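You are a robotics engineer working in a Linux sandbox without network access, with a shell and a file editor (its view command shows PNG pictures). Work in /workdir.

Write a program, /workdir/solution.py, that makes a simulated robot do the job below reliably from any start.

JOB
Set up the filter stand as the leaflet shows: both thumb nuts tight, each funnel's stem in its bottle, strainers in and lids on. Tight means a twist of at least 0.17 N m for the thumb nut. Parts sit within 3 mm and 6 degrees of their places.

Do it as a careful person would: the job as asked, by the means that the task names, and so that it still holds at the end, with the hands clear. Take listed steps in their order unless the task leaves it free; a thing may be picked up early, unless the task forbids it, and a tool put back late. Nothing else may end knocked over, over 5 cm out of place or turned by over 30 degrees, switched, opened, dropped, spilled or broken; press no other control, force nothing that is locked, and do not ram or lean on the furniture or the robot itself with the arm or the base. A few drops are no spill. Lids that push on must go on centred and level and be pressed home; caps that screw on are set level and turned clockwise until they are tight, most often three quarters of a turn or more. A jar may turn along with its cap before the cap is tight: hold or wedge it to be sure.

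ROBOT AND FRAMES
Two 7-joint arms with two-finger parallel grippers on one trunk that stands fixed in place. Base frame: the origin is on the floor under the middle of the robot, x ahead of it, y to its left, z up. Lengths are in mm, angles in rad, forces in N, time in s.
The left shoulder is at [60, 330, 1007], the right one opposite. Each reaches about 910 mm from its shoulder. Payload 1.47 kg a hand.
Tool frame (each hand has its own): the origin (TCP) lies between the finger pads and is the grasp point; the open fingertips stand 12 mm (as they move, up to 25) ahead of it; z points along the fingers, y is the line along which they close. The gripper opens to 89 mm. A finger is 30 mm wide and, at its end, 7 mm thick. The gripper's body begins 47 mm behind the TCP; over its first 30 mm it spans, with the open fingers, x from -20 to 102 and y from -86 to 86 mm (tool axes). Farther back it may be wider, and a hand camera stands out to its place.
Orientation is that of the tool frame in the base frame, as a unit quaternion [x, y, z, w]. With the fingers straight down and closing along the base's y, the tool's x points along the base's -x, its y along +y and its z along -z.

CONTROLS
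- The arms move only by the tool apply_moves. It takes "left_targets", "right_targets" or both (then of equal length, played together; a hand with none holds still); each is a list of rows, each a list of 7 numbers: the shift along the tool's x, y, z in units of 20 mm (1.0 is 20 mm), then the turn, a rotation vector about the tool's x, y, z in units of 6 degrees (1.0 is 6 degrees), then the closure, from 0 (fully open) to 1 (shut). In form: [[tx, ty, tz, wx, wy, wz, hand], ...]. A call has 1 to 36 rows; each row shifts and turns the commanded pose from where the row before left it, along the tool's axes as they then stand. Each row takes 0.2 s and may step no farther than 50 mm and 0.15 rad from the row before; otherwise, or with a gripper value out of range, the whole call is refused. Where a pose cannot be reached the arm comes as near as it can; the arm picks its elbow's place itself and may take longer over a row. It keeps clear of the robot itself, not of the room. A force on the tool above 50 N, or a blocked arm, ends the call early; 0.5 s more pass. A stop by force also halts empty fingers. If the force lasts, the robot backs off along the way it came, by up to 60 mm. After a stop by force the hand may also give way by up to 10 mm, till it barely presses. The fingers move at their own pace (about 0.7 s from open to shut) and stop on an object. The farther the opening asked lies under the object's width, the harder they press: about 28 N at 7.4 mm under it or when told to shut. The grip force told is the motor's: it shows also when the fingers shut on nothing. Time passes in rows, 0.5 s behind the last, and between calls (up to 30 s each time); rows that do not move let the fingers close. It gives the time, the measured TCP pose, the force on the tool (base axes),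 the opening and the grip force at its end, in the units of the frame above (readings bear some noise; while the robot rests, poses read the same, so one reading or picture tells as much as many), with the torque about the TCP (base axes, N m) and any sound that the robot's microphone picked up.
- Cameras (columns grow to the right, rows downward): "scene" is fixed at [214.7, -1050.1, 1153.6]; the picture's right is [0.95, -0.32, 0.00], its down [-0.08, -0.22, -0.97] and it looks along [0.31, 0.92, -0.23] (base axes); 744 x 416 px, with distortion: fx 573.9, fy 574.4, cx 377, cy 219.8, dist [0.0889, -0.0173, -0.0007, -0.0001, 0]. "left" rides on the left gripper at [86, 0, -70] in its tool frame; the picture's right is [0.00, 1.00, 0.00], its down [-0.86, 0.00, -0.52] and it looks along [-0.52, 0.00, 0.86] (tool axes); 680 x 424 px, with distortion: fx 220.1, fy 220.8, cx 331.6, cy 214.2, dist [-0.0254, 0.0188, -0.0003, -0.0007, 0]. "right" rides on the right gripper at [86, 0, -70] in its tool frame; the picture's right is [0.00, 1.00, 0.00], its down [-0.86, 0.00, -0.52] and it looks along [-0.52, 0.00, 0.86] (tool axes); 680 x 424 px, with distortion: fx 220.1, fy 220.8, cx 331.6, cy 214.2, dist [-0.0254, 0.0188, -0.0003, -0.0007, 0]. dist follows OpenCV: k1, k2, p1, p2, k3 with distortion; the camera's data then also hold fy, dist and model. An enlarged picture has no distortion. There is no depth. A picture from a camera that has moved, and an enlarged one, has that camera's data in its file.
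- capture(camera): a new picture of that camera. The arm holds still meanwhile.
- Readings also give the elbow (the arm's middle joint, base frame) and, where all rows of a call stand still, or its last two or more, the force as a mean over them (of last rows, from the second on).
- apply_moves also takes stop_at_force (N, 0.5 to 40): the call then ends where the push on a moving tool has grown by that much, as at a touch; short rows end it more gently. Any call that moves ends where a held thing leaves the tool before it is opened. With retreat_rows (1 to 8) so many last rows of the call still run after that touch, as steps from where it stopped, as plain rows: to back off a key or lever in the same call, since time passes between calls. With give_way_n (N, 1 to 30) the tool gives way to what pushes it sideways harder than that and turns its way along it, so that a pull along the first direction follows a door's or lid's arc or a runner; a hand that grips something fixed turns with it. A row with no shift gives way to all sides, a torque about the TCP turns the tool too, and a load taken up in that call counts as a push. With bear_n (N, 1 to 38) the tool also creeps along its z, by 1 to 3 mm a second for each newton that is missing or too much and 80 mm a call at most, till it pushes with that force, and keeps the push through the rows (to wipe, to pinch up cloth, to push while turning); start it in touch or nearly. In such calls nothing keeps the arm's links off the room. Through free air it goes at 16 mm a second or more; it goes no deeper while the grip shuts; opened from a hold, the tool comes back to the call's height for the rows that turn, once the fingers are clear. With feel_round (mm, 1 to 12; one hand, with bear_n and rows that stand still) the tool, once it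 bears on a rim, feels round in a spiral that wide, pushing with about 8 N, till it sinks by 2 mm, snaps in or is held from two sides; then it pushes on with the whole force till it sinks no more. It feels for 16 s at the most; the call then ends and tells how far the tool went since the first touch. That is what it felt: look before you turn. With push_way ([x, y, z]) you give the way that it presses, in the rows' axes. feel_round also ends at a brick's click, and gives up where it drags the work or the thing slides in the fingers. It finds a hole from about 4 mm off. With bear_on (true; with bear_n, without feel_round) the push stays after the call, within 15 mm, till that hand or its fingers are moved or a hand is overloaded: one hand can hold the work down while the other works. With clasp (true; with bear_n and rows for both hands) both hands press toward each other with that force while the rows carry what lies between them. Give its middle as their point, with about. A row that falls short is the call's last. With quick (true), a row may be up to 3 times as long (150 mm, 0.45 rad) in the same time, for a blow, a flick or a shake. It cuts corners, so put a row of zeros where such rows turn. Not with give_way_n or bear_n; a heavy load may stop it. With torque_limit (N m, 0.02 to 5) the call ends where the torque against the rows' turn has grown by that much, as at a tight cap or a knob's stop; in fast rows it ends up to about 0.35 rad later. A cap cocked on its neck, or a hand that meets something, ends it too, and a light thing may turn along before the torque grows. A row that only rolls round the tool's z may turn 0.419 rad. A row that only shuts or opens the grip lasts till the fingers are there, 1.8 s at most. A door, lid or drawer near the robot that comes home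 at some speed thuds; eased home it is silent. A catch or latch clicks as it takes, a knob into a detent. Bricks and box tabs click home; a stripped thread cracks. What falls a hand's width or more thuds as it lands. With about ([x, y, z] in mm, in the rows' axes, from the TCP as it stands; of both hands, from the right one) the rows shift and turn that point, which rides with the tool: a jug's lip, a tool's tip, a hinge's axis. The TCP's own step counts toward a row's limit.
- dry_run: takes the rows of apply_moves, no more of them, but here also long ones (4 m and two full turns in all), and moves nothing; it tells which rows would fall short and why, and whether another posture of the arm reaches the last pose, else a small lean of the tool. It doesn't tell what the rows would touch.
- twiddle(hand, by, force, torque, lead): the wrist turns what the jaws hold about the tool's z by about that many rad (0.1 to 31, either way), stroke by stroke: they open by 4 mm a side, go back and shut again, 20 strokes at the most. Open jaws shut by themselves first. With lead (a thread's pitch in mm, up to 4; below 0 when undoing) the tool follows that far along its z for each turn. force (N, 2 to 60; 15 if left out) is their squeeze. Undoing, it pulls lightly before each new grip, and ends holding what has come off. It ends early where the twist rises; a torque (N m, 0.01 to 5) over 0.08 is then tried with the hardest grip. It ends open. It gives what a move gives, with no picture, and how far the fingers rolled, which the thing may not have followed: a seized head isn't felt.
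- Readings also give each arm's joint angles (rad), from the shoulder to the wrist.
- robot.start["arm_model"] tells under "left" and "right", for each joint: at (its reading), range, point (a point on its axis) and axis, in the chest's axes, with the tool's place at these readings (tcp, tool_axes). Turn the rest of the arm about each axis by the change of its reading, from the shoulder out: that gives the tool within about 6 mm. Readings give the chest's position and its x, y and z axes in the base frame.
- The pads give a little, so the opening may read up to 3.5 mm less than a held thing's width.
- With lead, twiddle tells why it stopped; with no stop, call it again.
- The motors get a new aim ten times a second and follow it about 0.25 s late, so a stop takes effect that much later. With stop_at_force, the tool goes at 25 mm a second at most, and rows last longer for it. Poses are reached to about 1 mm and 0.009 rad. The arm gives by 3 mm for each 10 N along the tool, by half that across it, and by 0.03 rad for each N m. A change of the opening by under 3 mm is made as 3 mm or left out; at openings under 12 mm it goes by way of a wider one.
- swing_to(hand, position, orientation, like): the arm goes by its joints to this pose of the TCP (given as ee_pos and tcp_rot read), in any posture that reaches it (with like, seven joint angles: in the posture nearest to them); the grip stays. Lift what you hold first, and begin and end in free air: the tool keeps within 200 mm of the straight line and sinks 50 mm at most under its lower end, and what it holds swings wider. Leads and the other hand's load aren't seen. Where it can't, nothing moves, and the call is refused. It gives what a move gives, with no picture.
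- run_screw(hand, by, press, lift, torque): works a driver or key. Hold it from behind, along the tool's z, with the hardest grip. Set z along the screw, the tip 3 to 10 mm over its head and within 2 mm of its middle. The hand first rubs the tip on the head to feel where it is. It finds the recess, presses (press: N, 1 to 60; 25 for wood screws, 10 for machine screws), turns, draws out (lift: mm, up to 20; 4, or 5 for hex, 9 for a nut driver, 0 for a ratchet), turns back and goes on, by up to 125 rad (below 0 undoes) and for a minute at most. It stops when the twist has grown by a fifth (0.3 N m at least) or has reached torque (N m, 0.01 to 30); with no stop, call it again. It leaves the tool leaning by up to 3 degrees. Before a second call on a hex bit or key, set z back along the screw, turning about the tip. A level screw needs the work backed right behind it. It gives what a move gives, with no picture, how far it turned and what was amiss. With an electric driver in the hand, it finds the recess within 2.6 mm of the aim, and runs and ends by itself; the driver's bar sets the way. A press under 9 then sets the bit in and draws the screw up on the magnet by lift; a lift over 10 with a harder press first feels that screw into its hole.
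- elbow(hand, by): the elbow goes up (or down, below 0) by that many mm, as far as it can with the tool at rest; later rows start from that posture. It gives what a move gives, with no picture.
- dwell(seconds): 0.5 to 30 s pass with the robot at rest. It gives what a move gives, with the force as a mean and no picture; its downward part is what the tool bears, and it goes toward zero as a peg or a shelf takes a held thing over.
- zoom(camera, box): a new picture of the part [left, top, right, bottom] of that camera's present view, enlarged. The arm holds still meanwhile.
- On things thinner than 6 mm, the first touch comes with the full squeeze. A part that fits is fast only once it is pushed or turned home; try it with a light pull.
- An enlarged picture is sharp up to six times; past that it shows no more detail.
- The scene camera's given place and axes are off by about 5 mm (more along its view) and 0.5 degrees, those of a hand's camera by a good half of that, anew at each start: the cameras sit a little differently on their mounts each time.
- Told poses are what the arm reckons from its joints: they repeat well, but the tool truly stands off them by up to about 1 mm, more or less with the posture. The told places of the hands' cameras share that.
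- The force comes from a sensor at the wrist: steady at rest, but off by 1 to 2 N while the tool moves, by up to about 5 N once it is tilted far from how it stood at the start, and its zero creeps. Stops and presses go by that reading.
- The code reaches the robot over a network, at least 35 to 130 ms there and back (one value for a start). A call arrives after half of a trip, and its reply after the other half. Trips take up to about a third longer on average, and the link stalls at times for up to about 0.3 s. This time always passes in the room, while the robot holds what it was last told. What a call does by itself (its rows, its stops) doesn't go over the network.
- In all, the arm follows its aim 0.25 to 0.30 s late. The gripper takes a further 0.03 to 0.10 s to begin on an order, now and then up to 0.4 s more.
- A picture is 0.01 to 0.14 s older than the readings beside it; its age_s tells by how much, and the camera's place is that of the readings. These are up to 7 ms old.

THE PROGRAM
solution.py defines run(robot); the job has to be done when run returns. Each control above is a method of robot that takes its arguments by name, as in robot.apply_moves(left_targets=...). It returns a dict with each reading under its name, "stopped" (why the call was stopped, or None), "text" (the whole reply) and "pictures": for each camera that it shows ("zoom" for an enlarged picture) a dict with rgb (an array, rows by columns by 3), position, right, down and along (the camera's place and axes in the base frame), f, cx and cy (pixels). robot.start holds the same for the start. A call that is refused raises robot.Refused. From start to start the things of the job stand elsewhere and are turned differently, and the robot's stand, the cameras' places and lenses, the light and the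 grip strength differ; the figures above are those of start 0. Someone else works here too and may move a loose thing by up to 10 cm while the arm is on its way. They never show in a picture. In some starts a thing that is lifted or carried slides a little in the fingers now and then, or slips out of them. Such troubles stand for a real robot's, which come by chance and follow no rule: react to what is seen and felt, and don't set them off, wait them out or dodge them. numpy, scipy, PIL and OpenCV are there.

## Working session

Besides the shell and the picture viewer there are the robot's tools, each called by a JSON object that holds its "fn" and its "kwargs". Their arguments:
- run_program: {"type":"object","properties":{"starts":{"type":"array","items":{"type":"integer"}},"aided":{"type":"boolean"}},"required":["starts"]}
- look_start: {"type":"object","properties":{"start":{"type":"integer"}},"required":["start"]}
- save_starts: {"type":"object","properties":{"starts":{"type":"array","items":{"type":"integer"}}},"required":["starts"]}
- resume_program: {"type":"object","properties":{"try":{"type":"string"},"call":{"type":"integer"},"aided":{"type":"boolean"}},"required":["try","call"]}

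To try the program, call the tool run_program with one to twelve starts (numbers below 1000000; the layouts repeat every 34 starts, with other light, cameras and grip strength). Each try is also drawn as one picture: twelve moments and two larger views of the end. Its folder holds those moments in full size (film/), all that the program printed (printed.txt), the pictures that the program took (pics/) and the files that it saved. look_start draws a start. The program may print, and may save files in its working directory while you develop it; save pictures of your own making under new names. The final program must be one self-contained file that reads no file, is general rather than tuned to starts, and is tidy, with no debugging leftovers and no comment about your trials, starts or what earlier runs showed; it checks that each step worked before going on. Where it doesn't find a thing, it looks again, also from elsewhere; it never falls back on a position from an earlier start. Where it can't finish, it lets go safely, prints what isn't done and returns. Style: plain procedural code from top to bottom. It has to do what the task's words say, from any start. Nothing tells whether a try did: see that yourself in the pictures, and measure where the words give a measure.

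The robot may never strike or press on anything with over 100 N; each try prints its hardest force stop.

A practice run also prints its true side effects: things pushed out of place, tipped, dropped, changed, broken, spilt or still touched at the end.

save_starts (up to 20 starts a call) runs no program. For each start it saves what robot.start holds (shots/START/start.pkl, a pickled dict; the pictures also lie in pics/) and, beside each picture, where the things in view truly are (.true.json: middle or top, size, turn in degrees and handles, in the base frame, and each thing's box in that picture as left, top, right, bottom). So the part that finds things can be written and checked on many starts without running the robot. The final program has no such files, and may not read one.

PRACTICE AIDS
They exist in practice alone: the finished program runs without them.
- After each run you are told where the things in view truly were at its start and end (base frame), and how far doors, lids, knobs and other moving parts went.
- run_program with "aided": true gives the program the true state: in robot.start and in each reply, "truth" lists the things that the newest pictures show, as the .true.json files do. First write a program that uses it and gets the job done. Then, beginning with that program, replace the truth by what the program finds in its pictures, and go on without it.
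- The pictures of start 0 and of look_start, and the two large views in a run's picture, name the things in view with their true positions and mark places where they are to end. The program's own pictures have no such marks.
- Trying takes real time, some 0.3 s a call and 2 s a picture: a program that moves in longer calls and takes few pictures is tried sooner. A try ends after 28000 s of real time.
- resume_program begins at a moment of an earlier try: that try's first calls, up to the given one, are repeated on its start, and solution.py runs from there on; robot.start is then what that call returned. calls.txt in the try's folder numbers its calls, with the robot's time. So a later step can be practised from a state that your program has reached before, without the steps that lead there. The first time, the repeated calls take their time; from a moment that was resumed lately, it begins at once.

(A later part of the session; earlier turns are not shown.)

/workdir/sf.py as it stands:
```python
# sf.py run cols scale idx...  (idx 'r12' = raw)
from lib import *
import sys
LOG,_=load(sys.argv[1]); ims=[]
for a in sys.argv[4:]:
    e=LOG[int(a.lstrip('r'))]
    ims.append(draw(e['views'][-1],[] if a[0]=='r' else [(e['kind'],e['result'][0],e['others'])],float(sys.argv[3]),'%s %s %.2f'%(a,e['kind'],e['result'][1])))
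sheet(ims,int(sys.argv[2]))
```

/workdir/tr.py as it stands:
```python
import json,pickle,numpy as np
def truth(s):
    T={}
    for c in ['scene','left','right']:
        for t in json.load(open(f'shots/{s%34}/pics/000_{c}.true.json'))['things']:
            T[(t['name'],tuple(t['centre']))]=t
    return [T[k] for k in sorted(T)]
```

```bash
cd /workdir
python3 - <<'E'
from tr import truth
T=truth(0); T=T if isinstance(T,list) else list(T.values())
for t in T[:16]: print({k:v for k,v in t.items() if k not in('box','handles')})
E
cat t2.py; python3 sf.py 007 2 1.0 r37 r42 r62 r67
```

```text
{'name': 'catch bottle', 'centre': [472.0, -190.0, 786.0], 'size': [48.0, 48.0, 92.0], 'yaw': 127.0, 'tilt': 0, 'foot_top_z': [740.0, 832.0]}
{'name': 'catch bottle', 'centre': [596.0, -205.0, 786.0], 'size': [48.0, 48.0, 92.0], 'yaw': -145.0, 'tilt': 0, 'foot_top_z': [740.0, 832.0]}
{'name': 'cone strainer', 'centre': [590.0, 302.0, 765.0], 'size': [54.0, 54.0, 51.0], 'yaw': -148.0, 'tilt': 0, 'foot_top_z': [740.0, 791.0]}
{'name': 'cone strainer', 'centre': [696.0, 184.0, 803.0], 'size': [54.0, 54.0, 51.0], 'yaw': -99.0, 'tilt': 0, 'foot_top_z': [778.0, 829.0]}
{'name': 'filter stand base', 'centre': [625.0, -41.0, 752.0], 'size': [216.0, 96.0, 24.0], 'yaw': -99.0, 'tilt': 0, 'foot_top_z': [740.0, 764.0]}
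{'name': 'funnel bridge', 'centre': [488.0, -21.0, 756.0], 'size': [212.0, 58.0, 12.0], 'yaw': 92.0, 'tilt': 0, 'foot_top_z': [750.0, 762.0]}
{'name': 'funnel rack', 'centre': [742.0, 217.0, 779.0], 'size': [156.0, 156.0, 78.0], 'yaw': -99.0, 'tilt': 0, 'foot_top_z': [740.0, 818.0]}
{'name': 'plastic funnel', 'centre': [751.0, 33.0, 781.0], 'size': [54.0, 54.0, 82.0], 'yaw': -13.0, 'tilt': 0, 'foot_top_z': [740.0, 822.0]}
{'name': 'plastic funnel', 'centre': [775.0, 171.0, 791.0], 'size': [54.0, 54.0, 82.0], 'yaw': -99.0, 'tilt': 0, 'foot_top_z': [750.0, 832.0]}
{'name': 'square post', 'centre': [757.0, -327.0, 831.0], 'size': [14.0, 14.0, 170.0], 'yaw': -95.0, 'tilt': 0, 'foot_top_z': [746.0, 916.0]}
{'name': 'square post', 'centre': [763.0, -267.0, 831.0], 'size': [14.0, 14.0, 170.0], 'yaw': -95.0, 'tilt': 0, 'foot_top_z': [746.0, 916.0]}
{'name': 'strainer lid', 'centre': [461.0, 233.0, 754.0], 'size': [54.0, 54.0, 27.0], 'yaw': 99.0, 'tilt': 0, 'foot_top_z': [740.0, 767.0]}
{'name': 'strainer lid', 'centre': [477.0, 322.0, 754.0], 'size': [54.0, 54.0, 27.0], 'yaw': -69.0, 'tilt': 0, 'foot_top_z': [740.0, 767.0]}
{'name': 'thumb nut', 'centre': [710.0, -323.0, 772.0], 'size': [25.0, 25.0, 13.0], 'yaw': -95.0, 'tilt': 0, 'foot_top_z': [766.0, 779.0]}
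{'name': 'thumb nut', 'centre': [716.0, -263.0, 772.0], 'size': [25.0, 25.0, 13.0], 'yaw': -95.0, 'tilt': 0, 'foot_top_z': [766.0, 779.0]}
{'name': 'tube connector', 'centre': [470.0, -513.0, 746.0], 'size': [12.0, 12.0, 36.0], 'yaw': 180.0, 'tilt': 90, 'foot_top_z': [738.0, 754.0]}
from lib import *
st=pickle.load(open('shots/2/start.pkl','rb')); M=st['arm_model']; CH=np.array(st['chest position'])
def rot(a,t):
    K=np.array([[0,-a[2],a[1]],[a[2],0,-a[0]],[-a[1],a[0],0]]); return np.eye(3)+np.sin(t)*K+(1-np.cos(t))*K@K
def fk(h,q):
    m=M[h]; R=np.eye(3); p=CH.copy(); A=[];P=[]
    for a,c,t in zip(np.array(m['axis']),np.array(m['point']),q-np.array(m['at'])):
        a=a/norm(a); A.append(R@a); P.append(R@c+p); r=rot(a,t); p=p+R@(c-r@c); R=R@r
    T=np.eye(4); T[:3,:3]=R@np.array(m['tool_axes']).T; T[:3,3]=R@m['tcp']+p
    return T,np.array(A),np.array(P)
def ik(h,q,T,bias=0,ref=None):
    for it in range(3):
        C,A,P=fk(h,q); J=np.vstack([np.cross(A,C[:3,3]-P).T/300,A.T]); e=np.r_[(T[:3,3]-C[:3,3])/300,turn_of(T@inverse(C))]
        Ji=J.T@np.linalg.inv(J@J.T+1e-5*np.eye(6)); q=q+Ji@e
        if bias: q=q+(np.eye(7)-Ji@J)@(ref-q)*bias
    return q
def ori(p,yaw,tilt): return frame(p,(0,0,yaw*DEG))@np.diag([1.,-1,-1,1])@frame(turn=(0,tilt*DEG,0))
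import re
for h in HANDS:
    prev=None
    for l in open('runs/005_start2/printed.txt'):
        m=re.match(r'go (\S+) (\S+) '+h+r' \[(.*?)\].*J \[(.*?)\] E \[(.*?)\]',l)
        if not m: continue
        x=np.array([*map(float,m[3].split()),float(m[1]),float(m[2])]); q=np.array(eval(m[4]))
        if prev is not None:
            qq=prev[1]
            for t in np.linspace(0,1,20): y=prev[0]+(x-prev[0])*t; qq=ik(h,qq,ori(y[:3],y[3],y[4]))
            print(h,x,q,qq.round(2),m[5],fk(h,qq)[2][3].round())
        prev=x,q
```

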